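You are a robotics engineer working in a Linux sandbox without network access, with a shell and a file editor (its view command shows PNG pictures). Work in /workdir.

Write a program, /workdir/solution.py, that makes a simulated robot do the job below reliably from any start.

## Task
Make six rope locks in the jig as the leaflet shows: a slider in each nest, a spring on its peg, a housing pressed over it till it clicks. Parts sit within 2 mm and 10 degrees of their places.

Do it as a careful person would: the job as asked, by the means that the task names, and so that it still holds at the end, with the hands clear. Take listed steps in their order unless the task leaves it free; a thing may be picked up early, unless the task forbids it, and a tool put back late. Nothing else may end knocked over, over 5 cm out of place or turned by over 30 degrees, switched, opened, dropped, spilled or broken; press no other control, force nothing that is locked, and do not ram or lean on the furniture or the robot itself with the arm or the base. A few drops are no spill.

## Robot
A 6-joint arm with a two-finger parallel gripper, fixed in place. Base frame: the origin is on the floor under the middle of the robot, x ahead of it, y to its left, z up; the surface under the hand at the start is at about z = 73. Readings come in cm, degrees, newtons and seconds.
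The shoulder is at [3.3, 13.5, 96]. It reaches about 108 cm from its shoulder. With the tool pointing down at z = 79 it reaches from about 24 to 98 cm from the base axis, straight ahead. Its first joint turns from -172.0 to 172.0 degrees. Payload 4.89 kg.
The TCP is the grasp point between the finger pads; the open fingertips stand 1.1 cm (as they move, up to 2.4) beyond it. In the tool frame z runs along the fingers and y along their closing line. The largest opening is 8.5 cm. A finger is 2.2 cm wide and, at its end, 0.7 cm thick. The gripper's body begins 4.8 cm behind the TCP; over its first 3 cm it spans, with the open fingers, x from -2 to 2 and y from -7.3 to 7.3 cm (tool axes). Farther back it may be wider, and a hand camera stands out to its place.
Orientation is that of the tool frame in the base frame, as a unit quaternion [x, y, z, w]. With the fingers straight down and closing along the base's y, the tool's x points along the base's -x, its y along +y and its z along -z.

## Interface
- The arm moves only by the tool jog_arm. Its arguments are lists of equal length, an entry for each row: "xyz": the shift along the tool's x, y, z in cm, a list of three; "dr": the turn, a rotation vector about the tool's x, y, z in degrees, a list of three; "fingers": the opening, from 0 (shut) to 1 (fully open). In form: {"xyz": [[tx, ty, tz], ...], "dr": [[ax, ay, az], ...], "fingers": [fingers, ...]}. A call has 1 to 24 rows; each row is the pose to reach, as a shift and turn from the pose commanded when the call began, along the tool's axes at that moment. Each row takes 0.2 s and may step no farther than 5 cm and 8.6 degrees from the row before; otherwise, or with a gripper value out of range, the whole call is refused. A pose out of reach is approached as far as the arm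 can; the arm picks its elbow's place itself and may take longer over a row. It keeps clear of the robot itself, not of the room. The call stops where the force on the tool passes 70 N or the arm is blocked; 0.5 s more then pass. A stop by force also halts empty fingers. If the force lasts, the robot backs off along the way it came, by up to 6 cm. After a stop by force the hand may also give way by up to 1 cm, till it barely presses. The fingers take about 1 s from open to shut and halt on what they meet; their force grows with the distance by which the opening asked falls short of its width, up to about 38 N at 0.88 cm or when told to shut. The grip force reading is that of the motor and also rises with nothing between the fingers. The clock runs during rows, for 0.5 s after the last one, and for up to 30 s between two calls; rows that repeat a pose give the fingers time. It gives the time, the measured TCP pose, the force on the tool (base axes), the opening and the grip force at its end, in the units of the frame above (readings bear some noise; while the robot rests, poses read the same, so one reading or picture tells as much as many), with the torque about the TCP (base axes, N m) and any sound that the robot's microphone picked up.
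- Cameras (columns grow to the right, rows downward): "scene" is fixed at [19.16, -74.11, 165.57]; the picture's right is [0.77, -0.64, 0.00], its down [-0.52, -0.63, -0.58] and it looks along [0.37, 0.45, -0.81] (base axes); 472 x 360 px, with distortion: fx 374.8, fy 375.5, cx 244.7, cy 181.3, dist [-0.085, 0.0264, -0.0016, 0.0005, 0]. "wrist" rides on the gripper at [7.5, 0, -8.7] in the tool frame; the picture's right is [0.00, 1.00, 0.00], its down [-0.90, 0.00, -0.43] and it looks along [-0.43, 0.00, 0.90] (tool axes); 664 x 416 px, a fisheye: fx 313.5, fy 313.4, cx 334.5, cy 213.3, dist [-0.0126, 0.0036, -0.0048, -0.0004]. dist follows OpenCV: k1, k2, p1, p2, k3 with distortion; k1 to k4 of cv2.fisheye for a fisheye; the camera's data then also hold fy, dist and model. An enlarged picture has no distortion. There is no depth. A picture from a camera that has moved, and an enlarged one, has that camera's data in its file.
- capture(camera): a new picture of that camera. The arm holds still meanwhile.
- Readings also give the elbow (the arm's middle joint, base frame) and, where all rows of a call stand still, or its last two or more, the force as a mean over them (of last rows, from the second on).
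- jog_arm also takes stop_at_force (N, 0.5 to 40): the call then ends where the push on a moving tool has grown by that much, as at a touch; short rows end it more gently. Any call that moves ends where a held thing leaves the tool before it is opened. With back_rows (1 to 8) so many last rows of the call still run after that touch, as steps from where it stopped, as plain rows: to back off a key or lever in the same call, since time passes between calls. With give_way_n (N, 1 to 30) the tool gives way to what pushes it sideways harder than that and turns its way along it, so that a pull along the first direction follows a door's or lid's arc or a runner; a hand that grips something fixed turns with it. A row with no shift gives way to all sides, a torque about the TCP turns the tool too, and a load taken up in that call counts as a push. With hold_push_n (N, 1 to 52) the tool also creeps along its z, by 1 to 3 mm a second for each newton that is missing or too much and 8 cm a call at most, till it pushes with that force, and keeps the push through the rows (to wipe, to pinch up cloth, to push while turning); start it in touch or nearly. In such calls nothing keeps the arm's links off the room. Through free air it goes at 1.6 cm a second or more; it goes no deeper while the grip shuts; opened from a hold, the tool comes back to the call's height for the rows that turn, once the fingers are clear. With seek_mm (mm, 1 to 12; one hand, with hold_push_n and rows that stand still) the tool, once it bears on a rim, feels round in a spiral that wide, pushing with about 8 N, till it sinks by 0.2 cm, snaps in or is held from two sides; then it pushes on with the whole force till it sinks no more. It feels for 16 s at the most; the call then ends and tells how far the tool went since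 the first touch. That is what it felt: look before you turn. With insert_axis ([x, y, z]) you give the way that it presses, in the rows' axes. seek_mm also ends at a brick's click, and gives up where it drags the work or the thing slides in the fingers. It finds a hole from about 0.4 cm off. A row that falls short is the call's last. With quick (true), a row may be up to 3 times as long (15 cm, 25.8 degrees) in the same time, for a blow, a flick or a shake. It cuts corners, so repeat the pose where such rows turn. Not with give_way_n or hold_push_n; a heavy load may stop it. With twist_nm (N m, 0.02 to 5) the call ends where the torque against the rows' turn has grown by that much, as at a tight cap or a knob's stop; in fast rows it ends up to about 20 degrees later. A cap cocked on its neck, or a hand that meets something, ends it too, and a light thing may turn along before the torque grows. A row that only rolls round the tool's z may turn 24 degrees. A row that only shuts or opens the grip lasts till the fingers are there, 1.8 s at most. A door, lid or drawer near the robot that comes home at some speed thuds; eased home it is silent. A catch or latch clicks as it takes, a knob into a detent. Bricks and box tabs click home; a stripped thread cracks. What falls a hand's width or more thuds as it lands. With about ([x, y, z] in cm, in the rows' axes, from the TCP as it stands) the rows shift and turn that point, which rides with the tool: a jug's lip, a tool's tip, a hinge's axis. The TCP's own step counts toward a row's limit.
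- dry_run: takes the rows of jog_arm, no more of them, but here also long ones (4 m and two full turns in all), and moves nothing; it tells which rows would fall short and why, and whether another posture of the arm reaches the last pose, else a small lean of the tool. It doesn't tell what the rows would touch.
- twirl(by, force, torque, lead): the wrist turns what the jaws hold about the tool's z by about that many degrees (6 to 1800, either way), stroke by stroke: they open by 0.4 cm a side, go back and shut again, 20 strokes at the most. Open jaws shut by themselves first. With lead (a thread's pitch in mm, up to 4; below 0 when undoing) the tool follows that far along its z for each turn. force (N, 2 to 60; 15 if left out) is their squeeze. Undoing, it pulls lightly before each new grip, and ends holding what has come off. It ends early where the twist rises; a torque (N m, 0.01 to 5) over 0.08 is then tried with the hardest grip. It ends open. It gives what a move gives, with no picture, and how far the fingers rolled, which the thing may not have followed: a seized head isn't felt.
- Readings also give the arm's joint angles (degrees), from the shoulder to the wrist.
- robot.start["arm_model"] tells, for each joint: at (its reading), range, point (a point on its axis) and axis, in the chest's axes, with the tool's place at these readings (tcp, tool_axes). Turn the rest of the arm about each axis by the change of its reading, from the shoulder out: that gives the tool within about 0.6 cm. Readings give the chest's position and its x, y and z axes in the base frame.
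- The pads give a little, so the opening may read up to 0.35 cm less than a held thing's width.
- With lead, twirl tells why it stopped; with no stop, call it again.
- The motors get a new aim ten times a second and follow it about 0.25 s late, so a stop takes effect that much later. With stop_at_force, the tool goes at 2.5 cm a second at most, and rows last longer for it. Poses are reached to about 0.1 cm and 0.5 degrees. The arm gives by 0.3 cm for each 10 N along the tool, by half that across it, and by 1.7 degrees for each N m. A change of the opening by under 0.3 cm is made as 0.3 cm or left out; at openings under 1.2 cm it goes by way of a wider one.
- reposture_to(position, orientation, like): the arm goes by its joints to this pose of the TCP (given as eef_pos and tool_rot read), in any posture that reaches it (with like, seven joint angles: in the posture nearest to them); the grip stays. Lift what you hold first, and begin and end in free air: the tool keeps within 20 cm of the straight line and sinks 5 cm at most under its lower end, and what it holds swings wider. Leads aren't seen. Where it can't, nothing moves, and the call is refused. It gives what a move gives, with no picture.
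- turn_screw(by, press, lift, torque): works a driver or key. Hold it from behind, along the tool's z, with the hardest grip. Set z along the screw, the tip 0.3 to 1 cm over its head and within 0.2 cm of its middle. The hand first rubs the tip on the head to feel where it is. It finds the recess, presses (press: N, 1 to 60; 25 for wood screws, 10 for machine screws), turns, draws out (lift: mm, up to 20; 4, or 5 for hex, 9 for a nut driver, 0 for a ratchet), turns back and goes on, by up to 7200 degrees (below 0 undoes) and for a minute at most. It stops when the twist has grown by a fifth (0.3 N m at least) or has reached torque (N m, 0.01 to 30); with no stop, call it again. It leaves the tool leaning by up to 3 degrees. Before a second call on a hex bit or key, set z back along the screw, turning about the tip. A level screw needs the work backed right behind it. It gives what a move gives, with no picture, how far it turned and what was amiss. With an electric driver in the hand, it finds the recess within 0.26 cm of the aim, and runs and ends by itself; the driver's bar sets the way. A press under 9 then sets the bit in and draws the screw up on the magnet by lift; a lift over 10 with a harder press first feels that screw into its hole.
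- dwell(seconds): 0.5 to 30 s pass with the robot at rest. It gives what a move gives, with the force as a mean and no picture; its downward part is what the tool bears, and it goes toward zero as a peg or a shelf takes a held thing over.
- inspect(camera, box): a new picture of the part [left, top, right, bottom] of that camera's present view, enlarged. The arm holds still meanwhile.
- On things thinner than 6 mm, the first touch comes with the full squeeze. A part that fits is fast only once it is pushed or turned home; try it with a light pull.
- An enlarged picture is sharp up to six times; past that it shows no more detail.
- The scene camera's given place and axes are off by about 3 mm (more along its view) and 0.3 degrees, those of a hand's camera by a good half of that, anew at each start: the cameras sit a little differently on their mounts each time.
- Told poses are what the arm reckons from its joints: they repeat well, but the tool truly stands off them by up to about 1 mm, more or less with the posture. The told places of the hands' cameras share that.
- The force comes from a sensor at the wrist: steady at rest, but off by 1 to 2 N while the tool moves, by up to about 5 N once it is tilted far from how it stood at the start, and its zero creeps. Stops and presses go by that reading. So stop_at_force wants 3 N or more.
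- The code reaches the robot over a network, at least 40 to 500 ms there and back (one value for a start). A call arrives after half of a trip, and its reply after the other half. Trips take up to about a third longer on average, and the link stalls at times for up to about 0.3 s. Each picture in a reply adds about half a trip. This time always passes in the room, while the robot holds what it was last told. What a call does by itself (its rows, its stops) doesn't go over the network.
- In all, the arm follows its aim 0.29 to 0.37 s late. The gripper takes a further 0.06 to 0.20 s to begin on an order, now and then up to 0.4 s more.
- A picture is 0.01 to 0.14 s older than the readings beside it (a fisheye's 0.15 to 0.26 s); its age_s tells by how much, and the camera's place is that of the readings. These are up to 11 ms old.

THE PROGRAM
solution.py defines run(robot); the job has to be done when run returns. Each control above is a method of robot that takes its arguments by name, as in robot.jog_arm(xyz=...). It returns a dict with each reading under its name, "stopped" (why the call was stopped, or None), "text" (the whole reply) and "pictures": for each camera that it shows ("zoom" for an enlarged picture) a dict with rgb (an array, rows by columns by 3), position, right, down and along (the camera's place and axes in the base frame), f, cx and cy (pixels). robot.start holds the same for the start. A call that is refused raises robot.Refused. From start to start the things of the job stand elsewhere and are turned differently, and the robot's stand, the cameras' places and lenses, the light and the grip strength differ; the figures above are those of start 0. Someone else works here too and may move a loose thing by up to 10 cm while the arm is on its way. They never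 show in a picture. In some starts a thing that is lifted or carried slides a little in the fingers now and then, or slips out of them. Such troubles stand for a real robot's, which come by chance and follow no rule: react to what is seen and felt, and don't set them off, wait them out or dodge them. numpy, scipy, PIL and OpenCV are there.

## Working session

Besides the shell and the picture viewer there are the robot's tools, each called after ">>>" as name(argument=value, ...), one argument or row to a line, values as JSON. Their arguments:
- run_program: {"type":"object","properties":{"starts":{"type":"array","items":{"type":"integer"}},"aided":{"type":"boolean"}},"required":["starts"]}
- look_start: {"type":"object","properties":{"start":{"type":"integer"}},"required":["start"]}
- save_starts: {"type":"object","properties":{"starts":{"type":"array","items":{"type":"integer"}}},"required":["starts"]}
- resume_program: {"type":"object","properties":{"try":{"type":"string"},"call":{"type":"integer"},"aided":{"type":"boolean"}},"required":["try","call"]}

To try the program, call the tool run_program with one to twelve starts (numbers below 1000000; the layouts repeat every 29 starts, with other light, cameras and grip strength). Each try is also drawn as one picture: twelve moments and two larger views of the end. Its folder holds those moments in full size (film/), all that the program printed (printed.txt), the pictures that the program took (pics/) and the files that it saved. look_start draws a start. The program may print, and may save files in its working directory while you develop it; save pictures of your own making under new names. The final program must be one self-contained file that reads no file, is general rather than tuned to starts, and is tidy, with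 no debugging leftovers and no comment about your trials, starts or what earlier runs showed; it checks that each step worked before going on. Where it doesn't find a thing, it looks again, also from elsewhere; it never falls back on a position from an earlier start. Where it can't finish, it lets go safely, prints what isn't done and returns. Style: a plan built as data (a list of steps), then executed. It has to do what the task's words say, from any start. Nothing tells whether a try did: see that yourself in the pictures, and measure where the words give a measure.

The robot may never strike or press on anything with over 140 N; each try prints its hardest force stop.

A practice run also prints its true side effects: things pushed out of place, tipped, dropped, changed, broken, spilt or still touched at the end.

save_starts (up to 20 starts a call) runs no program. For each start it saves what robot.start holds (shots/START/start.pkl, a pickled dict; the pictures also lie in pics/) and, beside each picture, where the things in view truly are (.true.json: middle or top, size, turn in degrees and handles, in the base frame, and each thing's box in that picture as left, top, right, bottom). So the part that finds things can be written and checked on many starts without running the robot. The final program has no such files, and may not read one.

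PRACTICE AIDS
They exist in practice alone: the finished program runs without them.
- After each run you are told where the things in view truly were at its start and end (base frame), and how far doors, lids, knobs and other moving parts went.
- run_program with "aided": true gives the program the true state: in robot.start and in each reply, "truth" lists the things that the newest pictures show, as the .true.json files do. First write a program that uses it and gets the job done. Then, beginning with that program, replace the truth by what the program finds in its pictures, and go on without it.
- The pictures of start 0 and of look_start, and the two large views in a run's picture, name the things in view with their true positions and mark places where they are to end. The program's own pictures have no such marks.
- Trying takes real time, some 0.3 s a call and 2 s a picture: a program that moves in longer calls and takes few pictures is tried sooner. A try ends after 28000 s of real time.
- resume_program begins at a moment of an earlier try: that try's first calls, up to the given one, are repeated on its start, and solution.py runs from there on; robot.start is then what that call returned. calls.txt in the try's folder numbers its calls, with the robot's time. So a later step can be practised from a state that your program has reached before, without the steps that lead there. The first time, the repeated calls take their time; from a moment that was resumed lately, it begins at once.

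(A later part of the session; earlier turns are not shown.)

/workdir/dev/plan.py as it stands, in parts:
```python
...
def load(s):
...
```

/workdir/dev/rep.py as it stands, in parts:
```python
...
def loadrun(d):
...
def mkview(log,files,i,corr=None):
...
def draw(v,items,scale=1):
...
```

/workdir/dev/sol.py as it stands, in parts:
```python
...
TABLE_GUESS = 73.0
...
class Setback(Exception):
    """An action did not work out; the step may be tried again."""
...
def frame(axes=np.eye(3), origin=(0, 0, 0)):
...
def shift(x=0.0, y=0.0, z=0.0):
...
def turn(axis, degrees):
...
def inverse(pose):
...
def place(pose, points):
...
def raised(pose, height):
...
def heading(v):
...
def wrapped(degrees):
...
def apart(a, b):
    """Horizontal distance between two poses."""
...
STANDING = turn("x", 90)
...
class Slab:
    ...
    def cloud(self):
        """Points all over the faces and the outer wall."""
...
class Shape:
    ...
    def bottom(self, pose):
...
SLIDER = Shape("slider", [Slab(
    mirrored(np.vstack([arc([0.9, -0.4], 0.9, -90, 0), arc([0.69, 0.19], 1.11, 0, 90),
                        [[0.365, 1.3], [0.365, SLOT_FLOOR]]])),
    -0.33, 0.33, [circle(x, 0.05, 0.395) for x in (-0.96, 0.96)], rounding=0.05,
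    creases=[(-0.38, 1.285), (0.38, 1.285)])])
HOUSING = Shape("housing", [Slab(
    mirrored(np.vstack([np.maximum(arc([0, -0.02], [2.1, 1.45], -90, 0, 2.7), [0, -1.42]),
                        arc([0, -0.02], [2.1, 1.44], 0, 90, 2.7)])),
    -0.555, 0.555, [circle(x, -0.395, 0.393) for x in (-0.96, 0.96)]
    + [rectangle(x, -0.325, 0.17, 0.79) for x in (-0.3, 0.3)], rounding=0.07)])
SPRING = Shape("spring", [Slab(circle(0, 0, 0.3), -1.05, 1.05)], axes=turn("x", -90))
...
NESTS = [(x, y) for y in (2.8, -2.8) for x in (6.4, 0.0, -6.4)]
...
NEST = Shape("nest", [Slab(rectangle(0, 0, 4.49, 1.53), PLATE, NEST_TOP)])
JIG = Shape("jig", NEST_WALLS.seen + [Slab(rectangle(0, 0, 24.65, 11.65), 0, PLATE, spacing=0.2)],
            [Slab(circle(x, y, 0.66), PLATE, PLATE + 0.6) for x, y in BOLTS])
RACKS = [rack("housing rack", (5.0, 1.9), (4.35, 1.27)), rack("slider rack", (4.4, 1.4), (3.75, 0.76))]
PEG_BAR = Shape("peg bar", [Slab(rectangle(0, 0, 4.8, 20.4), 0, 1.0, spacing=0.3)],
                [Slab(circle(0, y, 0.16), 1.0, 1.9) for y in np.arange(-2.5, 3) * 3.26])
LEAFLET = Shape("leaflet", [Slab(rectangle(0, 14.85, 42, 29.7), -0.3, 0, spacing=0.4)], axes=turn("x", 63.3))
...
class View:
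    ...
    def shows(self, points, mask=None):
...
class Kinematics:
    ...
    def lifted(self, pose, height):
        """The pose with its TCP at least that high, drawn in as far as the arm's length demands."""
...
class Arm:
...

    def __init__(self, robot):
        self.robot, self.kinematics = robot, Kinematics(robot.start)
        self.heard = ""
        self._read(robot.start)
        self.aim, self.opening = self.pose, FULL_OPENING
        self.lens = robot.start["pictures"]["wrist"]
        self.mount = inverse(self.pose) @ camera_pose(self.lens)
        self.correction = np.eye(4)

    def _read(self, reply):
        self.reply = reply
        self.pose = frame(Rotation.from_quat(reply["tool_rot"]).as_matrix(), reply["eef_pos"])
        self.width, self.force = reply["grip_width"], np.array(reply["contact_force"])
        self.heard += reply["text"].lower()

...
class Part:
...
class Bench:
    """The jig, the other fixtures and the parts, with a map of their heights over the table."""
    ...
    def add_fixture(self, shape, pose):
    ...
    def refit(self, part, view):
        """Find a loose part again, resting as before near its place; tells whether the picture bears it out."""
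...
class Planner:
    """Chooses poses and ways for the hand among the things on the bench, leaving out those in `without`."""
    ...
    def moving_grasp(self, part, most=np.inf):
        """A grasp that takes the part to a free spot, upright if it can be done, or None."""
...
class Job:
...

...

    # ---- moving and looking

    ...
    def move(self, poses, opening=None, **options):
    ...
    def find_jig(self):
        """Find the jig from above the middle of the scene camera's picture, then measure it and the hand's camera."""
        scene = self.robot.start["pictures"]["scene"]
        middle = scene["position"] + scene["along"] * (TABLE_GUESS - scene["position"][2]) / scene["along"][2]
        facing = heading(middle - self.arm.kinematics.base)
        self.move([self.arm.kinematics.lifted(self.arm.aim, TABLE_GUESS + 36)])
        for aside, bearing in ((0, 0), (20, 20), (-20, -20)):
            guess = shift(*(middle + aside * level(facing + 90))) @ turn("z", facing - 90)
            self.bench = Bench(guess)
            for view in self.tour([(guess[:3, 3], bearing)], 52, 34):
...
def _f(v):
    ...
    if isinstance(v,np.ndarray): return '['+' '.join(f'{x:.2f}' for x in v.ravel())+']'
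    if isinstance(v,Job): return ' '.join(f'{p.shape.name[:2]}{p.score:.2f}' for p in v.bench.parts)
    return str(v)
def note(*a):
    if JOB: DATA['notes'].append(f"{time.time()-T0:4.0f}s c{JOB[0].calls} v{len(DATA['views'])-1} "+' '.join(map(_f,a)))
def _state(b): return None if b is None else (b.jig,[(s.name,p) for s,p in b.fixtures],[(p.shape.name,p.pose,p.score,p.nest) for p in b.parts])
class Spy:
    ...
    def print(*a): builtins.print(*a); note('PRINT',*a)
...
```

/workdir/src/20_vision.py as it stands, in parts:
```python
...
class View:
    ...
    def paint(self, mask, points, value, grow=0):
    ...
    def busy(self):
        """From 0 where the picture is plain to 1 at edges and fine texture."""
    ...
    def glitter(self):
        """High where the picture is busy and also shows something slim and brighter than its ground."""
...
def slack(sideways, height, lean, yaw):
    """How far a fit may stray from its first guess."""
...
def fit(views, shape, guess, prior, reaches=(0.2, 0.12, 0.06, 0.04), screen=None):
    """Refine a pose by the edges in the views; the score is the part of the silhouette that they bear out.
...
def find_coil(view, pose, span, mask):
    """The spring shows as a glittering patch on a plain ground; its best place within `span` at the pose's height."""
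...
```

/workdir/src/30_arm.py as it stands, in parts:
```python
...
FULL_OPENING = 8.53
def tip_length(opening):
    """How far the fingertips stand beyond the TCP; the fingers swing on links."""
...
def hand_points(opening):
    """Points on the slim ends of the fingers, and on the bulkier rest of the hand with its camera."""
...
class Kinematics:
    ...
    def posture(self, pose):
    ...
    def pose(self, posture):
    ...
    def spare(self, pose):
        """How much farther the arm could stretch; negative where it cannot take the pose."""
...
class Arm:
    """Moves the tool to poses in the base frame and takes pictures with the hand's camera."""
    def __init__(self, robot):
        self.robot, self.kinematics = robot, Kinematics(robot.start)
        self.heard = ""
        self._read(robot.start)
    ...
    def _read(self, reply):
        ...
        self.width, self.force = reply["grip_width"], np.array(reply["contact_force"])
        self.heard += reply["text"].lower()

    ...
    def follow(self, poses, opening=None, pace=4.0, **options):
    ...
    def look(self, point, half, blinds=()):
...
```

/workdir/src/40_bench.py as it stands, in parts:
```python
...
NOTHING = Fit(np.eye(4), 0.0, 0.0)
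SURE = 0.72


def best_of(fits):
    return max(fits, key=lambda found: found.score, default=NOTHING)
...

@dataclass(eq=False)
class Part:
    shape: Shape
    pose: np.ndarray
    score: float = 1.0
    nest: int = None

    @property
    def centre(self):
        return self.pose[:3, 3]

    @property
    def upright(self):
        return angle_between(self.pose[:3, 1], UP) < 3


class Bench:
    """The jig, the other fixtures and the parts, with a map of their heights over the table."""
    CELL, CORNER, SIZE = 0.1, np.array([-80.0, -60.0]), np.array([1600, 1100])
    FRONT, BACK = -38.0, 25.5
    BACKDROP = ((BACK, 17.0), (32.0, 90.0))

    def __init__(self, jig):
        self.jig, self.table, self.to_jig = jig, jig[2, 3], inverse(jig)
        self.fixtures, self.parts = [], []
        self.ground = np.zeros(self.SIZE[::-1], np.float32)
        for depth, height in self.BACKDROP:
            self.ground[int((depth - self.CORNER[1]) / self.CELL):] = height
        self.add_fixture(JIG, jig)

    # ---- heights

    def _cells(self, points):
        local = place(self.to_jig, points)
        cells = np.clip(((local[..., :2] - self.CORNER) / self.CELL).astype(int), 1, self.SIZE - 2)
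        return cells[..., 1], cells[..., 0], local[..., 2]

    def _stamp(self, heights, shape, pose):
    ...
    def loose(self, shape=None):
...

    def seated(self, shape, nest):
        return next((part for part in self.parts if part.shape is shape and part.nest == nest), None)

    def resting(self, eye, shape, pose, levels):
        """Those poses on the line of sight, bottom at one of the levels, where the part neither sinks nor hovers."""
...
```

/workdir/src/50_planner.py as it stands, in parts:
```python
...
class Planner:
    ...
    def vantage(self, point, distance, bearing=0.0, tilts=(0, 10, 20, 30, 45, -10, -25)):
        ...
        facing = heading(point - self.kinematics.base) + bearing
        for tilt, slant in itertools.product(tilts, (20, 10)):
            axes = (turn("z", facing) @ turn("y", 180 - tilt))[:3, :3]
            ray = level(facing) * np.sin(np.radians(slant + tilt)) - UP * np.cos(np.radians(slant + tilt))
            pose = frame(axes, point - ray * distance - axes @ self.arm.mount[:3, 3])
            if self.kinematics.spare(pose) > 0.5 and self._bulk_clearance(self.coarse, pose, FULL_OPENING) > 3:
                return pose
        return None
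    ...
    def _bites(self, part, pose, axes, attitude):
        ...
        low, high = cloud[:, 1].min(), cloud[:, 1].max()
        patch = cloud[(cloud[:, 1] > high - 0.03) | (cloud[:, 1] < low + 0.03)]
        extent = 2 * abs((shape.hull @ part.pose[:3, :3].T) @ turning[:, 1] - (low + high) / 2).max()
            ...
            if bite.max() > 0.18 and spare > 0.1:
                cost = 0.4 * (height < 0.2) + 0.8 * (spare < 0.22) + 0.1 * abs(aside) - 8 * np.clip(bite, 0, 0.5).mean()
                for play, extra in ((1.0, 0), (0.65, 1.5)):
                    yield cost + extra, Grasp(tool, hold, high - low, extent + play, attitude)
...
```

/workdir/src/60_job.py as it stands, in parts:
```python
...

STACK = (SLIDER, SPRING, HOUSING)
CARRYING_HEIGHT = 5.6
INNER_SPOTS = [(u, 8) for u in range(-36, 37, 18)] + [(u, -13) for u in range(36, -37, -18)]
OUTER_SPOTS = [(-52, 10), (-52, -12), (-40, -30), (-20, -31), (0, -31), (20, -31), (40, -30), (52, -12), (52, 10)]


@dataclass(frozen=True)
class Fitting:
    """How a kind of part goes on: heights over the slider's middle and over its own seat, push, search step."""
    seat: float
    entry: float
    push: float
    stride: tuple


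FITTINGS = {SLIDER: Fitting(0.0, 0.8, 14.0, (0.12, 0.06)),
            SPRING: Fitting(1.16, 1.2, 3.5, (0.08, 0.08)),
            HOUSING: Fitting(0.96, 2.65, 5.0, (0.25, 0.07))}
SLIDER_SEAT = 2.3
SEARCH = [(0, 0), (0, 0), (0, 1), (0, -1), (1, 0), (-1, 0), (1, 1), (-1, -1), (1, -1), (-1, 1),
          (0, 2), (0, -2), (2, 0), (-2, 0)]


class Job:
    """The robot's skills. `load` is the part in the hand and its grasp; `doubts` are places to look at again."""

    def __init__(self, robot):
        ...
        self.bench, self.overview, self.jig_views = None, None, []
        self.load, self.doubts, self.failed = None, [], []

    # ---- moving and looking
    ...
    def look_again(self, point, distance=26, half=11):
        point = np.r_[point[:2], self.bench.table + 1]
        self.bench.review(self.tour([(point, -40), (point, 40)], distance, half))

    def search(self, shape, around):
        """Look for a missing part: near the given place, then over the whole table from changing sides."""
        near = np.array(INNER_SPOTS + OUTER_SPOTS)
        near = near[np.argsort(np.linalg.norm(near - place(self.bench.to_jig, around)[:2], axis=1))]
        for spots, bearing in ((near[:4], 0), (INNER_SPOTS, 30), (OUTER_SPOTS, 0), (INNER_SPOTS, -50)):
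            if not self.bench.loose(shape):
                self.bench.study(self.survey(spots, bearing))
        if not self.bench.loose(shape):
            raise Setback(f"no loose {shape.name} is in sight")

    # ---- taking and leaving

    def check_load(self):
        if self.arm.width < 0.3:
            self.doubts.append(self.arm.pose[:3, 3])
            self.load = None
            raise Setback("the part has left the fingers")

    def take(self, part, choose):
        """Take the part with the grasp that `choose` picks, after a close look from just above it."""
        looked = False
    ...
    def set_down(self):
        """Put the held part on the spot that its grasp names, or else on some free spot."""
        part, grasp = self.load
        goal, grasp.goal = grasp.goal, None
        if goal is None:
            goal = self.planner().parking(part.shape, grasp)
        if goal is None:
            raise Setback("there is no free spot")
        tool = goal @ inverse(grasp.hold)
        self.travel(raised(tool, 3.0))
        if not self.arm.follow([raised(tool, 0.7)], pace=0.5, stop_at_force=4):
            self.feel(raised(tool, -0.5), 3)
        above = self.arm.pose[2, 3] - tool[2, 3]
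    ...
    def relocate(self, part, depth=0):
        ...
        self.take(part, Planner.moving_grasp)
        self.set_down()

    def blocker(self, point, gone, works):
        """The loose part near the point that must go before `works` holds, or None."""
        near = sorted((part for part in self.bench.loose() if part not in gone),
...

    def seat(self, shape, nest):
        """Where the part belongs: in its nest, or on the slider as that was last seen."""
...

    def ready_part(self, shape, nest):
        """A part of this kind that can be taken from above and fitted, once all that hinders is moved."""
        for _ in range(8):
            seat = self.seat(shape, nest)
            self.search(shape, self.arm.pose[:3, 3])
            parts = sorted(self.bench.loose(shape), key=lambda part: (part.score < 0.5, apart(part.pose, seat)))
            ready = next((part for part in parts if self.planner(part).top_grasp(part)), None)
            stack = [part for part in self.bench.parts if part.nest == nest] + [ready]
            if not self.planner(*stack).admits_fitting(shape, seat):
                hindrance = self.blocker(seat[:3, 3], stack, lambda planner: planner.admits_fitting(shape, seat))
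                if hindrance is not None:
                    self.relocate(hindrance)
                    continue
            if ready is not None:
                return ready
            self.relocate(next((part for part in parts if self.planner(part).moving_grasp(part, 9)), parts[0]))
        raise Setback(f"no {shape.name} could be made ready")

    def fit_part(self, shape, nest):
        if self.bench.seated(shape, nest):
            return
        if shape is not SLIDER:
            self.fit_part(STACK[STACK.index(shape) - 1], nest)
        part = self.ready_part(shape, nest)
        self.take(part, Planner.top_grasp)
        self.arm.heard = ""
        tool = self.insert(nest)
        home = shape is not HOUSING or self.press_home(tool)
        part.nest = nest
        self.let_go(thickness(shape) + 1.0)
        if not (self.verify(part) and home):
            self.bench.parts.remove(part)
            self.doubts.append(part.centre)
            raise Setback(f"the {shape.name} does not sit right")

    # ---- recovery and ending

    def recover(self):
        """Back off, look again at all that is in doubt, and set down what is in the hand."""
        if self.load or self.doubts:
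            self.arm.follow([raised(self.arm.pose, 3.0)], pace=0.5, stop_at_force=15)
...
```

View /workdir/dev/o.png

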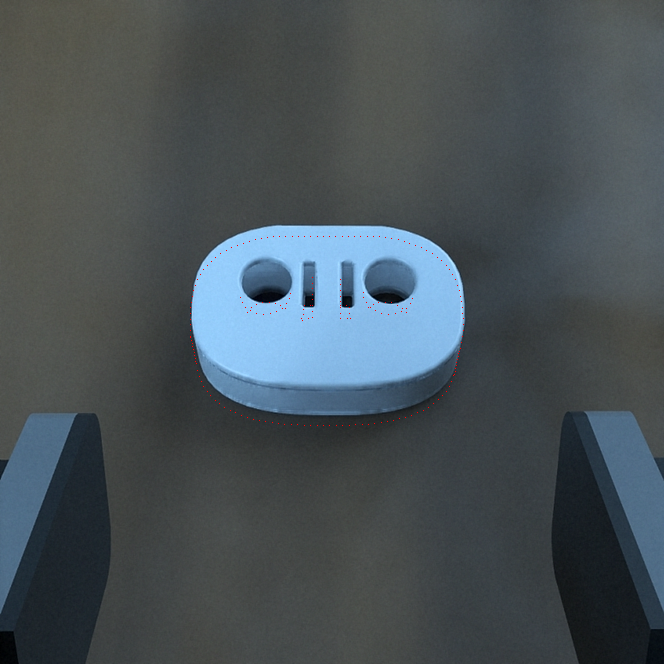

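```bash
cd /workdir; cat > dev/v3.py <<'E'
from rep import *
log,files=loadrun('/workdir/runs/018_start0')
for i,e in enumerate(log['views']):
    if e['tag'] not in ('sight_seat','verify'): continue
    v=mkview(log,files,i); jig=e['state'][0]; b=Bench(jig)
    loc=place(inverse(jig),e['point']); nest=int(np.argmin([np.hypot(loc[0]-x,loc[1]-y) for x,y in NESTS]))
    have=[p[0][:2] for p in e['state'][2] if p[3]==nest]
    s=jig@shift(*NESTS[nest],2.3)@STANDING
    pr=slack(0.15,0.001,0.001,0.5)
    fs=b.fit([v],SLIDER,s,pr); fh=b.fit([v],HOUSING,raised(s,0.96),pr)
    base=fs.pose if fs.score>0.7 else s
    c=find_coil(v,raised(base,1.16),0.1,v.free)
    top=place(raised(base,1.16),SPRING.cloud[SPRING.cloud[:,1]>0.5])
    m=np.zeros_like(v.free); v.paint(m,place(raised(base,1.16),SPRING.hull[SPRING.hull[:,1]>0]*[0.8,1,0.8]),1); 
    print(i,e['tag'][:5],e['load'] and e['load'][0][:2],have,'sl %.2f ho %.2f coil %.2f topbusy %.2f glit %.2f'%(fs.score,fh.score,c.score,v.busy[m>0].mean(),v.glitter[m>0].mean()))
E
cd dev; python v3.py
```

```text
17 sight sl [] sl 0.75 ho 0.41 coil 0.12 topbusy 0.43 glit 0.40
18 verif None ['sl'] sl 0.95 ho 0.35 coil 0.20 topbusy 0.25 glit 0.25
20 sight sl [] sl 0.72 ho 0.42 coil 0.12 topbusy 0.42 glit 0.38
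21 verif None ['sl'] sl 0.96 ho 0.39 coil 0.18 topbusy 0.24 glit 0.24
26 sight sl [] sl 0.74 ho 0.43 coil 0.24 topbusy 0.60 glit 0.50
27 verif None ['sl'] sl 0.96 ho 0.41 coil 0.20 topbusy 0.24 glit 0.24
29 sight sl [] sl 0.72 ho 0.42 coil 0.22 topbusy 0.55 glit 0.44
30 verif None ['sl'] sl 0.94 ho 0.36 coil 0.19 topbusy 0.23 glit 0.23
40 sight sl [] sl 0.73 ho 0.43 coil 0.22 topbusy 0.52 glit 0.45
41 verif None ['sl'] sl 0.94 ho 0.38 coil 0.25 topbusy 0.27 glit 0.27
45 sight sl [] sl 0.70 ho 0.41 coil 0.25 topbusy 0.57 glit 0.47
46 verif None ['sl'] sl 0.95 ho 0.40 coil 0.20 topbusy 0.25 glit 0.25
48 sight sp ['sl'] sl 0.86 ho 0.28 coil 0.17 topbusy 0.20 glit 0.10
49 verif None ['sl', 'sp'] sl 0.84 ho 0.19 coil 0.49 topbusy 1.00 glit 0.80
51 sight sp ['sl'] sl 0.84 ho 0.36 coil 0.17 topbusy 0.19 glit 0.06
52 verif None ['sl', 'sp'] sl 0.79 ho 0.29 coil 0.53 topbusy 1.00 glit 0.76
54 sight sp ['sl'] sl 0.86 ho 0.31 coil 0.16 topbusy 0.18 glit 0.09
55 verif None ['sl', 'sp'] sl 0.83 ho 0.23 coil 0.51 topbusy 1.00 glit 0.82
57 sight sp ['sl'] sl 0.82 ho 0.35 coil 0.15 topbusy 0.17 glit 0.06
58 verif None ['sl', 'sp'] sl 0.85 ho 0.24 coil 0.48 topbusy 1.00 glit 0.76
60 sight sp ['sl'] sl 0.88 ho 0.29 coil 0.17 topbusy 0.17 glit 0.07
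61 verif None ['sl', 'sp'] sl 0.87 ho 0.22 coil 0.51 topbusy 1.00 glit 0.79
63 sight sp ['sl'] sl 0.87 ho 0.32 coil 0.16 topbusy 0.19 glit 0.09
64 verif None ['sl', 'sp'] sl 0.83 ho 0.25 coil 0.51 topbusy 1.00 glit 0.68
67 sight ho ['sl', 'sp'] sl 0.93 ho 0.43 coil 0.59 topbusy 1.00 glit 1.00
68 verif None ['sl', 'sp', 'ho'] sl 0.37 ho 0.86 coil -0.14 topbusy 0.00 glit 0.00
76 sight ho ['sl', 'sp'] sl 0.42 ho 0.84 coil -0.11 topbusy 0.00 glit 0.00
78 sight ho ['sl', 'sp'] sl 0.39 ho 0.75 coil -0.09 topbusy 0.00 glit 0.00
80 sight ho ['sl', 'sp'] sl 0.36 ho 0.87 coil -0.11 topbusy 0.00 glit 0.00
82 sight ho ['sl', 'sp'] sl 0.40 ho 0.86 coil -0.08 topbusy 0.00 glit 0.00
84 sight ho ['sl', 'sp'] sl 0.40 ho 0.78 coil -0.08 topbusy 0.00 glit 0.00
86 sight ho ['sl', 'sp'] sl 0.90 ho 0.46 coil 0.61 topbusy 1.00 glit 1.00
87 verif None ['sl', 'sp', 'ho'] sl 0.37 ho 0.84 coil -0.06 topbusy 0.00 glit 0.00
90 sight ho ['sl', 'sp'] sl 0.96 ho 0.46 coil 0.62 topbusy 1.00 glit 1.00
91 verif None ['sl', 'sp', 'ho'] sl 0.40 ho 0.91 coil -0.05 topbusy 0.00 glit 0.00
95 sight ho ['sl', 'sp'] sl 0.93 ho 0.45 coil 0.60 topbusy 1.00 glit 1.00
96 verif None ['sl', 'sp', 'ho'] sl 0.32 ho 0.88 coil -0.12 topbusy 0.00 glit 0.00
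100 sight ho ['sl', 'sp'] sl 0.95 ho 0.45 coil 0.63 topbusy 1.00 glit 1.00
101 verif None ['sl', 'sp', 'ho'] sl 0.38 ho 0.85 coil -0.09 topbusy 0.00 glit 0.00
105 sight ho ['sl', 'sp'] sl 0.94 ho 0.44 coil 0.65 topbusy 1.00 glit 1.00
106 verif None ['sl', 'sp', 'ho'] sl 0.43 ho 0.88 coil -0.11 topbusy 0.00 glit 0.00
```

```bash
cd /workdir; cat dev/plan.py | head -40; cat dev/off.py; ls shots | head -30
```

```text
import sys,time,pickle; sys.path.insert(0,'/workdir/dev')
from sol import *
np.set_printoptions(precision=2,suppress=True,linewidth=200)
class Fake:
    def __init__(s,n): s.start=pickle.load(open(f'/workdir/shots/{n}/start.pkl','rb'))
SH={s.name:s for s in (SLIDER,SPRING,HOUSING,LEAFLET,PEG_BAR,*RACKS,JIG)}
def load(s):
    jig,fx,parts=pickle.load(open(f'/tmp/bench{s}.pkl','rb')); B=Bench(jig)
    for n,p in fx[1:]: B.add_fixture(SH[n],p)
    B.parts=[Part(SH[n],p) for n,p in parts]; return B,Arm(Fake(s))
def desc(g):
    if g is None: return 'NONE'
    t=lambda T:np.degrees(np.arctan2(T[2,0],-T[2,2]))
    return f"t{t(g.tool):.0f}>{t(g.goal@inverse(g.hold)):.0f}{'U' if g.goal[2,1]>.9 else 'F'} w{g.width:.1f}/{g.opening:.1f}"
if __name__=='__main__':
  for s in map(int,sys.argv[1:]):
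    B,arm=load(s); out=[]; t0=time.time()
    for p in B.parts:
        P=Planner(B,arm,[p])
        if P.top_grasp(p): continue
        t1=time.time(); g=P.moving_grasp(p); out.append(f"{p.shape.name[:2]}{angle_between(p.pose[:3,1],UP):.0f}:{desc(g)}"+(f"[{time.time()-t1:.0f}s]" if time.time()-t1>1.5 else ''))
    P=Planner(B,arm); bl=[(sh.name[:2],n) for sh,z in ((SLIDER,2.3),) for n,c in enumerate(NESTS) if not P.admits_fitting(sh,B.jig@shift(*c,z)@STANDING)]
    print(s,f'{time.time()-t0:.0f}s',' | '.join(out),len(bl))
import numpy as np, cv2, json, glob, os
def load(path):
    d=json.load(open(path.replace('.png','.json')))
    for k in ('position','right','down','along','dist'):
        if k in d: d[k]=np.array(d[k],float)
    d['rgb']=cv2.imread(path)[:,:,::-1].copy()
    return d
def proj(pic,P):
    P=np.asarray(P,float)-pic['position']
    x,y,z=P@pic['right'],P@pic['down'],P@pic['along']
    m=pic.get('model')
    if m=='fisheye':
        r=np.hypot(x,y); th=np.arctan2(r,z); k=pic['dist']
        s=th*(1+k[0]*th**2+k[1]*th**4+k[2]*th**6+k[3]*th**8)/np.maximum(r,1e-9)
        a,b=x*s,y*s
    else:
        a,b=x/z,y/z
        if m=='radial':
            k1,k2,p1,p2,k3=pic['dist']; r2=a*a+b*b; s=1+k1*r2+k2*r2*r2+k3*r2**3
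            a,b=a*s+2*p1*a*b+p2*(r2+2*a*a), b*s+p1*(r2+2*b*b)+2*p2*a*b
    return np.stack([pic['cx']+pic['f']*a,pic['cy']+pic.get('fy',pic['f'])*b],-1)
def rect(pic,c,u,v,hw,hh,ppc):
    xs=np.arange(-hw*ppc,hw*ppc+1)/ppc; ys=-np.arange(-hh*ppc,hh*ppc+1)/ppc
    P=np.array(c,float)+xs[None,:,None]*np.array(u)+ys[:,None,None]*np.array(v)
    uv=proj(pic,P).astype(np.float32)
    return cv2.remap(pic['rgb'],uv[...,0],uv[...,1],cv2.INTER_CUBIC)
def grid(im,hw,hh,ppc,step=0.5):
    im=im[:,:,::-1].copy(); o=im.copy()
    for x in np.arange(-np.floor(hw/step)*step,hw,step):
        X=int(round((x+hw)*ppc)); cv2.line(o,(X,0),(X,im.shape[0]),(0,255,255) if abs(x)>1e-6 else (0,0,255),1)
    for y in np.arange(-np.floor(hh/step)*step,hh,step):
        Y=int(round((hh-y)*ppc)); cv2.line(o,(0,Y),(im.shape[1],Y),(0,255,255) if abs(y)>1e-6 else (0,0,255),1)
    return cv2.addWeighted(im,0.7,o,0.3,0)
def yawv(d): 
    a=np.radians(d); return np.array([np.cos(a),np.sin(a),0]),np.array([-np.sin(a),np.cos(a),0])
0
1
10
11
12
13
14
15
16
17
18
19
2
3
4
5
6
7
8
9
```

```bash
cd /workdir; cat >> dev/rep.py <<'E'

SH={s.name:s for s in (SLIDER,SPRING,HOUSING,LEAFLET,PEG_BAR,*RACKS,JIG)}
class Fake:
    def __init__(s,n): s.start=pickle.load(open(f'/workdir/shots/{n%29}/start.pkl','rb'))
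def mkbench(state):
    jig,fx,parts=state; B=Bench(jig)
    for n,p in fx[1:]: B.add_fixture(SH[n],p)
    B.parts=[Part(SH[n],p,s,nest) for n,p,s,nest in parts]; return B
np.set_printoptions(precision=2,suppress=True,linewidth=200)
E
cat > dev/v4.py <<'E'
from rep import *
log,files=loadrun('/workdir/runs/018_start0')
for i in (32,38,39,43):
    e=log['views'][i]; B=mkbench(e['state']); v=mkview(log,files,i)
    p=min(B.parts,key=lambda p:np.linalg.norm(p.centre-e['point'])); B.refit(p,v)
    arm=Arm(Fake(0)); arm.aim=e['tool']
    g=Planner(B,arm,[p]).moving_grasp(p)
    tip=tip_length(g.width)
    c=place(inverse(g.hold),[[x,g.width/2,tip] for x in (-1.1,1.1)])
    print(i,p.centre,p.pose[:3,2],'tilt',np.degrees(np.arcsin(g.tool[2,0])),'corners in part frame',c.ravel(),'z above table',place(g.tool,[[x,g.width/2,tip] for x in (-1.1,1.1)])[:,2]-B.table, 'toolz in part',g.hold[2,:3])
E
cd dev; python v4.py
```

```text
32 [ 39.08 -29.05  73.3 ] [-0. -0.  1.] tilt -34.999999956294154 corners in part frame [ 1.8  -1.1   1.18  1.8   0.7  -0.08] z above table [1.51 0.25] toolz in part [ 0.   -0.57 -0.82]
38 [ 40.02 -37.55  73.3 ] [ 0. -0.  1.] tilt 54.99999999999997 corners in part frame [-1.8   0.23 -0.08 -1.8  -1.03  1.72] z above table [0.25 2.05] toolz in part [ 0.   -0.82 -0.57]
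39 [ 39.07 -29.01  74.27] [-0.  1.  0.] tilt 0.0 corners in part frame [-1.8  -1.05 -1.1  -1.8  -1.05  1.1 ] z above table [0.25 0.25] toolz in part [-0. -1. -0.]
43 [ 39.01 -29.01  73.3 ] [-0. -0.  1.] tilt 54.99999991079465 corners in part frame [-1.8   0.23 -0.08 -1.8  -1.03  1.72] z above table [0.25 2.05] toolz in part [-0.   -0.82 -0.57]
```

```bash
cd /workdir; cp -r src /workdir/dev/src_018; python - <<'E'
import re
def sub(f,a,b,n=1):
    s=open(f).read(); assert s.count(a)>=1,(f,a); assert n!=1 or s.count(a)==1,(f,a,s.count(a)); open(f,'w').write(s.replace(a,b))
P='src/50_planner.py'; B='src/40_bench.py'; J='src/60_job.py'
sub(P,"patch = cloud[(cloud[:, 1] > high - 0.03) | (cloud[:, 1] < low + 0.03)]","patch = cloud[(cloud[:, 1] > high - 0.015) | (cloud[:, 1] < low + 0.015)]")
sub(P,"""                cost = 0.4 * (height < 0.2) + 0.8 * (spare < 0.22) + 0.1 * abs(aside) - 8 * np.clip(bite, 0, 0.5).mean()
""","""                cost = (0.4 * (height < 0.2) + 0.8 * (spare < 0.22) + 0.1 * abs(aside)
                        + 20 * max(0, 0.28 - bite.max()) - 8 * np.clip(bite, 0, 0.5).mean())
""")
sub(P,"""        for tilt, slant in itertools.product(tilts, (20, 10)):
""","""        ceiling, ends = np.maximum(self.coarse, 3.0), hand_points(round(FULL_OPENING, 1))[0][::5]
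        for tilt, slant, stretch in itertools.product(tilts, (20, 10), (1.0, 1.25, 1.5)):
""")
sub(P,"""            pose = frame(axes, point - ray * distance - axes @ self.arm.mount[:3, 3])
            if self.kinematics.spare(pose) > 0.5 and self._bulk_clearance(self.coarse, pose, FULL_OPENING) > 3:
""","""            pose = frame(axes, point - ray * distance * stretch - axes @ self.arm.mount[:3, 3])
            if (self.kinematics.spare(pose) > 0.5 and self._bulk_clearance(self.coarse, pose, FULL_OPENING) > 3
                    and self.bench.clearance(ceiling, place(pose, ends)).min() > 2):
""")
# bench: nests
sub(B,"""SURE = 0.72
""","""SURE = 0.72
STACK = (SLIDER, SPRING, HOUSING)
SEAT_HEIGHT = {SLIDER: 2.3, SPRING: 3.46, HOUSING: 3.26}
""")
sub(B,"""class Part:
    shape: Shape
    pose: np.ndarray
    score: float = 1.0
    nest: int = None
""","""class Part:
    \"\"\"A part on the bench: loose, or in a nest, where a housing may still stand `proud` of its seat.\"\"\"
    shape: Shape
    pose: np.ndarray
    score: float = 1.0
    nest: int = None
    proud: bool = False
""")
sub(B,"""    def seated(self, shape, nest):
        return next((part for part in self.parts if part.shape is shape and part.nest == nest), None)

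""","")
open(B,'a').write('''
    # ---- nests

    def seat(self, shape, nest):
        return self.jig @ shift(*NESTS[nest], SEAT_HEIGHT[shape]) @ STANDING

    def stack(self, nest):
        """The parts in the nest, lowest first."""
        return sorted((part for part in self.parts if part.nest == nest), key=lambda part: STACK.index(part.shape))

    def holds(self, shape, nest):
        return any(part.shape is shape and not part.proud for part in self.stack(nest))

    def fit_seated(self, view, shape, nest):
        return self.fit([view], shape, self.seat(shape, nest), slack(0.15, 0.001, 0.001, 0.5))

    def shows_spring(self, view, slider):
        """Whether the coils of a spring stand out of a slider at that pose."""
        spring, mask = raised(slider, SEAT_HEIGHT[SPRING] - SEAT_HEIGHT[SLIDER]), np.zeros_like(view.free)
        view.paint(mask, place(spring, np.vstack([SPRING.hull * [0.7, y, 0.7] + [0, 0.7, 0] for y in (0.3,)])), 1)
        note('coil',view.busy[mask > 0].mean() if mask.any() else -1) #DEV
        return mask.any() and view.busy[mask > 0].mean() > 0.7

    def read_nest(self, view, nest):
        """The parts that a picture of the nest's broad side shows in it, lowest first."""
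        stack = [Part(shape, self.seat(shape, nest), nest=nest) for shape in STACK]
        slider = self.fit_seated(view, SLIDER, nest)
        housing = best_of(self.fit([view], HOUSING, raised(stack[2].pose, lift), slack(0.07, 0.2, 2, 1))
                          for lift in np.arange(0, 2.0, 0.3))
        note('read',nest,slider.score,housing.score,housing.pose[2,3]-stack[2].pose[2,3]) #DEV
        if housing.score > max(0.6, slider.score):
            if housing.pose[2, 3] > stack[2].centre[2] + 0.45:
                stack[2].pose, stack[2].proud = housing.pose, True
            return stack
        return stack[:1 + self.shows_spring(view, slider.pose)] if slider.score > 0.55 else []
''')
sub(B,"np.vstack([SPRING.hull * [0.7, y, 0.7] + [0, 0.7, 0] for y in (0.3,)])","SPRING.hull * [0.7, 0.3, 0.7] + [0, 0.7, 0]")
E
python - <<'E'
s=open('/workdir/src/60_job.py').read()
a=s.index("STACK = (SLIDER"); b=s.index("class Job:")
s=s[:a]+'''CARRYING_HEIGHT = 5.6
INNER_SPOTS = [(u, 8) for u in range(-36, 37, 18)] + [(u, -13) for u in range(36, -37, -18)]
OUTER_SPOTS = [(-52, 10), (-52, -12), (-40, -30), (-20, -31), (0, -31), (20, -31), (40, -30), (52, -12), (52, 10)]


@dataclass(frozen=True)
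class Fitting:
    """How a kind of part goes on.

    Over its seat: the height where it may first touch, and that below which it has entered.
    Then the push in N with which it is lowered, and the steps of the search along and across it.
    """
    entry: float
    entered: float
    push: float
    stride: tuple


FITTINGS = {SLIDER: Fitting(0.8, 0.4, 14.0, (0.12, 0.06)),
            SPRING: Fitting(1.2, 0.4, 3.5, (0.08, 0.08)),
            HOUSING: Fitting(2.65, 0.9, 5.0, (0.25, 0.07))}
SEARCH = [(0, 0), (0, 0), (0, 1), (0, -1), (1, 0), (-1, 0), (1, 1), (-1, -1), (1, -1), (-1, 1)]


'''+s[b:]
s=s.replace('''        self.load, self.doubts, self.failed = None, [], []
''','''        self.load, self.doubts, self.failed, self.suspicions = None, [], [], []
''')
s=s.replace('''        self.bench.review(self.tour([(point, -40), (point, 40)], distance, half))
''','''        self.bench.review(self.tour([(point, -40), (point, 40)], distance, half))
        self.audit([nest for nest in range(len(NESTS))
                    if np.linalg.norm((self.bench.seat(SLIDER, nest)[:3, 3] - point)[:2]) < 3.5])

    def audit(self, nests):
        """Check what sits in the nests. A part counts as gone only if it shows from none of three sides."""
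        middle, readings = raised(self.bench.jig, 3)[:3, 3], {nest: [] for nest in nests}
        square = wrapped(heading(self.bench.jig[:3, 1]) - heading(middle - self.arm.kinematics.base))
        for bearing in (0, 30, -30):
            pose = self.planner().vantage(middle, 25, square + bearing, (20, 30, 10)) if readings else None
            if pose is None:
                continue
            self.travel(pose, None if self.load else FULL_OPENING)
            for nest in list(readings):
                seen = self.bench.read_nest(self.look(self.bench.seat(SPRING, nest)[:3, 3], 3.5), nest)
                readings[nest].append(seen)
                if [part.proud for part in seen] == [part.proud for part in self.bench.stack(nest)]:
                    del readings[nest]
        for nest, seen in readings.items():
            if seen:
                self.bench.parts = [part for part in self.bench.parts if part.nest != nest] + max(seen, key=len)
''')
s=s.replace('''        if goal is None:
            goal = self.planner().parking(part.shape, grasp)
        if goal is None:
            raise Setback("there is no free spot")
''','''        if goal is None:
            goal = self.planner().parking(part.shape, grasp)
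        if goal is None:
            goal = grasp.tool @ grasp.hold
''')
s=s.replace('''"""Put the held part on the spot that its grasp names, or else on some free spot."""''','''"""Put the held part on the spot that its grasp names, on some free spot, or else back."""''')
s=s.replace("self.feel(raised(tool, -0.5), 3)","self.feel(raised(tool, -0.9), 3)")
a=s.index("    def seat(self, shape, nest):"); b=s.index("    def ready_part(")
s=s[:a]+'''    def suspect(self, reason, point=None):
        """Break off for what a picture suggests, unless that has been looked into twice for this part."""
        if self.suspicions.count(reason) < 2:
            self.suspicions.append(reason)
            self.doubts += [] if point is None else [point]
            raise Setback(reason)

    def check_hold(self):
        """Look whether the part still lies in the fingers as it was taken."""
        part, grasp = self.load
        pose = self.arm.pose @ grasp.hold
        view = self.arm.look(pose[:3, 3], 3.0)
        self.record(view,'check_hold',pose[:3,3]) #DEV

    def sight_seat(self, shape, nest):
        """The part's seat as it shows from here, which leaves out most errors of the arm and the camera."""
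        seat = self.bench.seat(shape, nest)
        view = self.look(self.bench.seat(SLIDER, nest)[:3, 3], 3.5)
        if shape is SLIDER:
            base = self.bench.jig @ shift(*NESTS[nest])
            found = self.bench.fit([view], NEST, base, slack(0.15, 0.001, 0.001, 0.5))
        else:
            base, found = self.bench.seat(SLIDER, nest), self.bench.fit_seated(view, SLIDER, nest)
        note('seat',shape.name,found.score,found.share,(inverse(base)@found.pose)[:3,3]) #DEV
        if found.score < 0.55 or apart(found.pose, base) > 0.35:
            self.suspect("the nest does not look as it should", seat[:3, 3])
            return seat
        if shape is HOUSING and not self.bench.shows_spring(view, found.pose):
            self.suspect("the spring does not show on its peg", seat[:3, 3])
        return found.pose @ inverse(base) @ seat

    def nearer_way(self, seat, hold):
        """From the seat to the tool, for that way round of the part which turns the wrist less."""
        ways = [turn("y", yaw) @ inverse(hold) for yaw in (0, 180)]
        return min(ways, key=lambda way: abs(self.arm.kinematics.posture(seat @ way)[5]))

    def insert(self, nest):
        """Bring the held part down onto its seat, feeling sideways where it catches."""
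        part, grasp = self.load
        fitting, seat = FITTINGS[part.shape], self.bench.seat(part.shape, nest)
        way, clear = self.nearer_way(seat, grasp.hold), self.bench.table + CARRYING_HEIGHT - part.shape.bottom(seat)
        self.travel(raised(seat @ way, clear) @ shift(x=-3))
        seat = self.sight_seat(part.shape, nest)
        self.creep(raised(seat @ way, clear))
        self.check_hold()
        for along, across in np.array(SEARCH) * fitting.stride:
            tool = seat @ shift(x=along, z=across) @ way
            self.creep(raised(tool, fitting.entry + 0.45))
            above = self.feel(raised(tool, -0.1), fitting.push) - 0.1
            note('ins',part.shape.name,along,across,above,(inverse(seat)@self.arm.pose@grasp.hold)[:3,3][[0,2]],self.arm.force) #DEV
            if above < fitting.entered:
                return tool
            self.arm.follow([raised(self.arm.aim, fitting.entry + 0.45 - above)], pace=0.5)
        self.doubts.append(seat[:3, 3])
        raise Setback(f"the {part.shape.name} does not go on")

    def press_home(self, tool):
        """Push in small steps until the housing is heard to snap; tells whether it did."""
        rest = self.arm.force[2]
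        for depth in np.arange(0.3, 3.5, 0.3):
            if self.arm.clicked or self.arm.force[2] - rest > 50:
                break
            self.arm.follow([raised(tool, -depth)], pace=0.15)
        note('press',self.arm.force[2]-rest,self.arm.pose[2,3]-tool[2,3],self.arm.clicked) #DEV
        self.arm.follow([raised(tool, min(0.05, self.arm.pose[2, 3] - tool[2, 3] + 0.1))], pace=0.5)
        return self.arm.clicked

    def push_down(self, housing):
        """Press a housing that stands proud with the shut fingers. If it is caught on the slider, it counts as loose."""
        seat = self.bench.seat(HOUSING, housing.nest)
        tool = seat @ self.nearer_way(seat, shift(z=tip_length(0) + HOUSING.half[1]) @ turn("x", -90))
        self.travel(raised(tool, 4.0), 0.0)
        self.arm.clicked = False
        if self.feel(raised(tool, -0.1), FITTINGS[HOUSING].push) - 0.1 > FITTINGS[HOUSING].entered:
            housing.nest, housing.proud = None, False
        elif self.press_home(tool):
            housing.pose, housing.proud = seat, False
        else:
            self.doubts.append(housing.centre)
        self.creep(raised(tool, 4.0))

    def verify(self, part):
        """Whether a picture from here shows the part on its seat."""
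        view = self.look(part.centre, 3.5)
        if part.shape is SPRING:
            return self.bench.shows_spring(view, self.bench.fit_seated(view, SLIDER, part.nest).pose)
        found = self.bench.fit_seated(view, part.shape, part.nest)
        note('verify',part.shape.name,found.score,found.share,(inverse(part.pose)@found.pose)[:3,3]) #DEV
        return found.score > 0.6

'''+s[b:]
a=s.index("    def ready_part("); b=s.index("    # ---- recovery and ending")
s=s[:a]+'''    def ready_part(self, shape, nest):
        """A part of this kind that can be taken from above and fitted, once all that hinders is moved."""
        seat = self.bench.seat(shape, nest)
        for _ in range(8):
            self.search(shape, self.arm.pose[:3, 3])
            parts = sorted(self.bench.loose(shape), key=lambda part: (part.score < 0.5, apart(part.pose, seat)))
            ready = next((part for part in parts if self.planner(part).top_grasp(part)), None)
            stack = self.bench.stack(nest) + [ready]
            if not self.planner(*stack).admits_fitting(shape, seat):
                hindrance = self.blocker(seat[:3, 3], stack, lambda planner: planner.admits_fitting(shape, seat))
                if hindrance is not None:
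                    self.relocate(hindrance)
                    continue
            if ready is not None:
                return ready
            self.relocate(next((part for part in parts if self.planner(part).moving_grasp(part, 9)), parts[0]))
        raise Setback(f"no {shape.name} could be made ready")

    def add_part(self, shape, nest):
        part = self.ready_part(shape, nest)
        self.take(part, Planner.top_grasp)
        self.arm.clicked = False
        tool = self.insert(nest)
        part.proud = shape is HOUSING and not self.press_home(tool)
        part.pose, part.nest, self.suspicions = self.bench.seat(shape, nest), nest, []
        self.let_go(thickness(shape) + 1.0)
        if not part.proud and not self.verify(part):
            self.doubts.append(part.centre)
            raise Setback(f"the {shape.name} does not show on its seat")

    def fit_part(self, shape, nest):
        """See to it that the nest holds this part, and those that go under it."""
        for missing in STACK[len(self.bench.stack(nest)):STACK.index(shape) + 1]:
            self.add_part(missing, nest)
        if self.bench.stack(nest)[-1].proud:
            self.push_down(self.bench.stack(nest)[-1])
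        if not self.bench.holds(shape, nest):
            raise Setback(f"the {shape.name} has not clicked")

    def check_locks(self):
        self.audit(range(len(NESTS)))
        for nest in range(len(NESTS)):
            self.fit_part(HOUSING, nest)

'''+s[b:]
s=s.replace('''            else:
                self.set_down()

    def withdraw''','''            else:
                part = self.load[0]
                self.set_down()
                self.doubts.append(part.centre)

    def withdraw''')
a=s.index("@dataclass\nclass Step")
s=s[:a]+'''@dataclass
class Step:
    name: str
    action: callable
    arguments: tuple = ()
    vital: bool = False


def make_plan(job):
    return ([Step("find the jig", job.find_jig, vital=True), Step("find the parts", job.find_parts, vital=True)]
            + [Step(f"fit {shape.name} {nest + 1}", job.fit_part, (shape, nest))
               for shape in STACK for nest in range(len(NESTS))]
            + [Step("check the locks", job.check_locks), Step("take the hand away", job.withdraw)])


def attempt(job, step, tries=10):
    """Carry out a step, recovering from setbacks; tells whether it got done."""
    for _ in range(tries):
        try:
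            job.recover()
            step.action(*step.arguments)
            return True
        except (Setback, job.robot.Refused) as reason:
            print(f"{step.name}: {reason}")
    return False


def run(robot):
    job = Job(robot)
    for step in make_plan(job):
        if not begin(job,step): continue #DEV
        if not attempt(job, step) and step.vital:
            break
    missing = [f"{shape.name} {nest + 1}" for shape in STACK for nest in range(len(NESTS))
               if not job.bench.holds(shape, nest)]
    print("Not fitted: " + ", ".join(missing) if missing else "Six rope locks are assembled.")
'''
open('/workdir/src/60_job.py','w').write(s)
s=open('/workdir/src/30_arm.py').read()
s=s.replace('self.heard = ""','self.clicked = False').replace('''self.heard += reply["text"].lower()''','''self.clicked |= any(sound in reply["text"].lower() for sound in ("snap", "click"))''')
open('/workdir/src/30_arm.py','w').write(s)
E
grep -n -i -h -o -E ".{60}(snap|click).{60}" -r runs/*/printed.txt runs/*/notes.txt 2>/dev/null | head -5
```

```text
(no output)
```

```bash
cd /workdir; python - <<'E'
s=open('/workdir/src/60_job.py').read()
old=s[s.index("    def __init__(self, robot):"):s.index("    # ---- moving and looking")]
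s=s.replace(old,'''    def __init__(self, robot):
        self.arm, scene = Arm(robot), robot.start["pictures"]["scene"]
        middle = scene["position"] + scene["along"] * (TABLE_GUESS - scene["position"][2]) / scene["along"][2]
        self.scene = shift(*middle) @ turn("z", heading(middle - self.arm.kinematics.base) - 90)
        self.bench, self.overview, self.jig_views = Bench(self.scene), None, []
        self.load, self.doubts, self.failed, self.suspicions = None, [], [], []

''')
old=s[s.index('        scene = self.robot.start["pictures"]["scene"]'):s.index("            self.bench = Bench(guess)")]
s=s.replace(old,'''        self.move([self.arm.kinematics.lifted(self.arm.aim, TABLE_GUESS + 36)])
        for aside, bearing in ((0, 0), (-20, 20), (20, -20)):
            guess = self.scene @ shift(x=aside)
''')
s=s.replace("except (Setback, job.robot.Refused)","except (Setback, job.arm.robot.Refused)")
open('/workdir/src/60_job.py','w').write(s)
E
cat > dev/tail.py <<'E'


import pickle, time, sys, base64, traceback
LOG=[]
DATA=dict(views=[],notes=[],states=[]); T0=time.time(); JOB=[]
RESUME=None
FAULTS={}
#INJECT
def _f(v):
    if isinstance(v,(float,np.floating)): return f'{v:.2f}'
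    if isinstance(v,np.ndarray): return '['+' '.join(f'{x:.2f}' for x in v.ravel())+']'
    if isinstance(v,Job): return ' '.join(f'{p.shape.name[:2]}{p.score:.2f}' for p in v.bench.parts)
    return str(v)
def note(*a):
    if JOB: DATA['notes'].append(f"{time.time()-T0:4.0f}s c{JOB[0].calls} v{len(DATA['views'])-1} "+' '.join(map(_f,a)))
def _state(b): return None if b is None else (b.jig,[(s.name,p) for s,p in b.fixtures],[(p.shape.name,p.pose,p.score,p.nest) for p in b.parts])
SH={s.name:s for s in (SLIDER,SPRING,HOUSING,LEAFLET,PEG_BAR,*RACKS,JIG)}
def mkbench(state):
    jig,fx,parts=state; B=Bench(jig)
    for n,p in fx[1:]: B.add_fixture(SH[n],p)
    B.parts=[Part(SH[n],p,s,nest) for n,p,s,nest in parts]; return B
def begin(job,step):
    global RESUME
    if RESUME:
        if step.name!=RESUME['step']: return False
        job.bench=mkbench(RESUME['state']); job.arm.correction=RESUME['corr']; RESUME=None
    if FAULTS.get('stop')==step.name: FAULTS['stopped']=1
    if FAULTS.get('stopped') and step.name not in FAULTS.get('also',()): return False
    note('step',step.name)
    DATA['states'].append(dict(step=step.name,call=JOB[0].calls,state=_state(job.bench),corr=job.arm.correction.copy()))
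    return True
class Spy:
    def __init__(s,robot): s._r=robot; s.start=robot.start; s.Refused=robot.Refused; s.calls=0
    def __getattr__(s,k):
        f=getattr(s._r,k)
        def g(**a):
            s.calls+=1; r=f(**a)
            if r.get('truth'): DATA.setdefault('truth',[]).append((s.calls,r['truth']))
            if k=='jog_arm':
                DATA.setdefault('moves',[]).append((s.calls,r['t'],r['eef_pos'],r['tool_rot'],r['grip_width'],r['contact_force'],r['stopped']))
                t=r['text'].lower()
                for w in ('thud','crack'):
                    if w in t: note('SOUND',t[max(0,t.index(w)-30):t.index(w)+40].replace('\n',' '))
            return r
        return g
def record(self,v,tag,point):
    DATA['views'].append(dict(tag=tag,call=JOB[0].calls,tool=self.arm.pose,width=self.arm.width,corr=self.arm.correction.copy(),point=np.array(point),free=np.packbits(v.free),state=_state(self.bench),load=self.load and (self.load[0].shape.name,self.load[1].hold)))
Job.record=record
_look=Job.look
def look(self,point,half):
    v=_look(self,point,half); self.record(v,sys._getframe(1).f_code.co_name,point)
    return v
Job.look=look
_run=run
def run(robot):
    global print, T0
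    robot=Spy(robot); JOB[:]=[robot]; DATA.clear(); DATA.update(views=[],notes=[],states=[]); T0=time.time(); import builtins
    def print(*a): note('PRINT',*a)
    try: _run(robot)
    except Exception: note('CRASH',traceback.format_exc()); raise
    finally:
        pickle.dump(DATA,open('log.pkl','wb')); open('notes.txt','w').write('\n'.join(DATA['notes'])+'\n')
        builtins.print(sum('PRINT' in n for n in DATA['notes'])-1,'setbacks;',DATA['notes'][-1])
E
cat > dev/build.sh <<'E'
#!/bin/bash
cd /workdir; cat src/*.py dev/tail.py > dev/sol.py; python -m py_compile dev/sol.py && cp dev/sol.py solution.py
E
sed -i '/^SH={s.name/d; /^def mkbench/,/return B$/d' dev/rep.py; bash dev/build.sh; cd dev; cat > v3.py <<'E'
from rep import *
log,files=loadrun('/workdir/runs/018_start0')
JOB[:]=[]
import sol
sol.note=lambda *a: print('   ',*[sol._f(x) for x in a],end='')
for i,e in enumerate(log['views']):
    if i not in (1,3,48,49,67,69,70,72,73,107,108): continue
    v=mkview(log,files,i,log['views'][20]['corr']); B=mkbench(log['views'][20]['state'])
    print(i,e['tag'],[(p[0][:2],p[3]) for p in e['state'][2] if p[3] is not None and p[0]=='housing'])
    for n in range(6):
        if v.shows(place(B.seat(HOUSING,n),HOUSING.hull)).mean()>0.9: print([p.shape.name[:2] for p in B.read_nest(v,n)])
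E
python v3.py
```

```text
1 tour []
    read 0 0.12 0.21 -0.03[]
    read 1 0.14 0.18 0.65[]
    read 2 0.13 0.19 0.70[]
    read 3 0.13 0.24 0.29[]
    read 4 0.12 0.23 0.91[]
    read 5 0.19 0.27 0.87[]
3 tour []
    read 0 0.12 0.33 0.18[]
    read 1 0.16 0.33 0.18[]
    read 2 0.17 0.36 0.20[]
    read 3 0.15 0.33 0.19[]
    read 4 0.39 0.51 0.43[]
    read 5 0.38 0.48 0.02[]
48 sight_seat []
    read 0 0.86 0.34 0.51    coil 0.38['sl']
49 verify []
    read 0 0.84 0.34 0.03    coil 1.00['sl', 'sp']
67 sight_seat []
    read 0 0.93 0.70 1.74    coil 1.00['sl', 'sp']
69 tour []
    read 0 0.22 0.91 0.15['sl', 'sp', 'ho']
    read 1 0.73 0.85 -0.22['sl', 'sp', 'ho']
    read 3 0.65 0.46 0.23    coil 1.00['sl', 'sp']
    read 4 0.68 0.81 -0.22['sl', 'sp', 'ho']
70 tour []
    read 0 0.24 0.87 0.06['sl', 'sp', 'ho']
    read 1 0.73 0.29 0.10    coil 1.00['sl', 'sp']
    read 3 0.73 0.59 -0.09    coil 1.00['sl', 'sp']
    read 4 0.59 0.43 0.10    coil 1.00['sl', 'sp']
72 tour []
73 tour []
107 tour [('ho', 1), ('ho', 2), ('ho', 3), ('ho', 4), ('ho', 5)]
108 tour [('ho', 1), ('ho', 2), ('ho', 3), ('ho', 4), ('ho', 5)]
```

```bash
cd /workdir/dev; cat > v3.py <<'E'
from rep import *
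log,files=loadrun('/workdir/runs/018_start0')
ims=[]
for i in (69,70):
    v=mkview(log,files,i,log['views'][20]['corr']); B=mkbench(log['views'][20]['state'])
    items=[]
    for n in (0,1,3,4):
        h=best_of(B.fit([v], HOUSING, raised(B.seat(HOUSING,n), lift), slack(0.07, 0.2, 2, 1)) for lift in np.arange(0, 2.0, 0.3))
        print(i,n,h.score,h.share,(inverse(B.seat(HOUSING,n))@h.pose)[:3,3]); items.append((HOUSING,h.pose))
    ims.append(draw(v,items,1))
cv2.imwrite('o.png',np.hstack(ims))
E
python v3.py
```

```text
69 0 0.9146213498800991 1.0 [-0.05  0.15  0.01]
69 1 0.852437242536316 1.0 [-0.14 -0.22  0.08]
69 3 0.4566706239007079 1.0 [-0.04  0.23  0.03]
69 4 0.8057426591877479 0.7878787878787878 [-0.14 -0.22 -0.05]
70 0 0.866913689853454 1.0 [-0.    0.06  0.04]
70 1 0.29049223490512976 1.0 [-0.02  0.1  -0.02]
70 3 0.587307969943088 1.0 [ 0.06 -0.09 -0.  ]
70 4 0.43395875542133194 1.0 [-0.05  0.1   0.  ]
```

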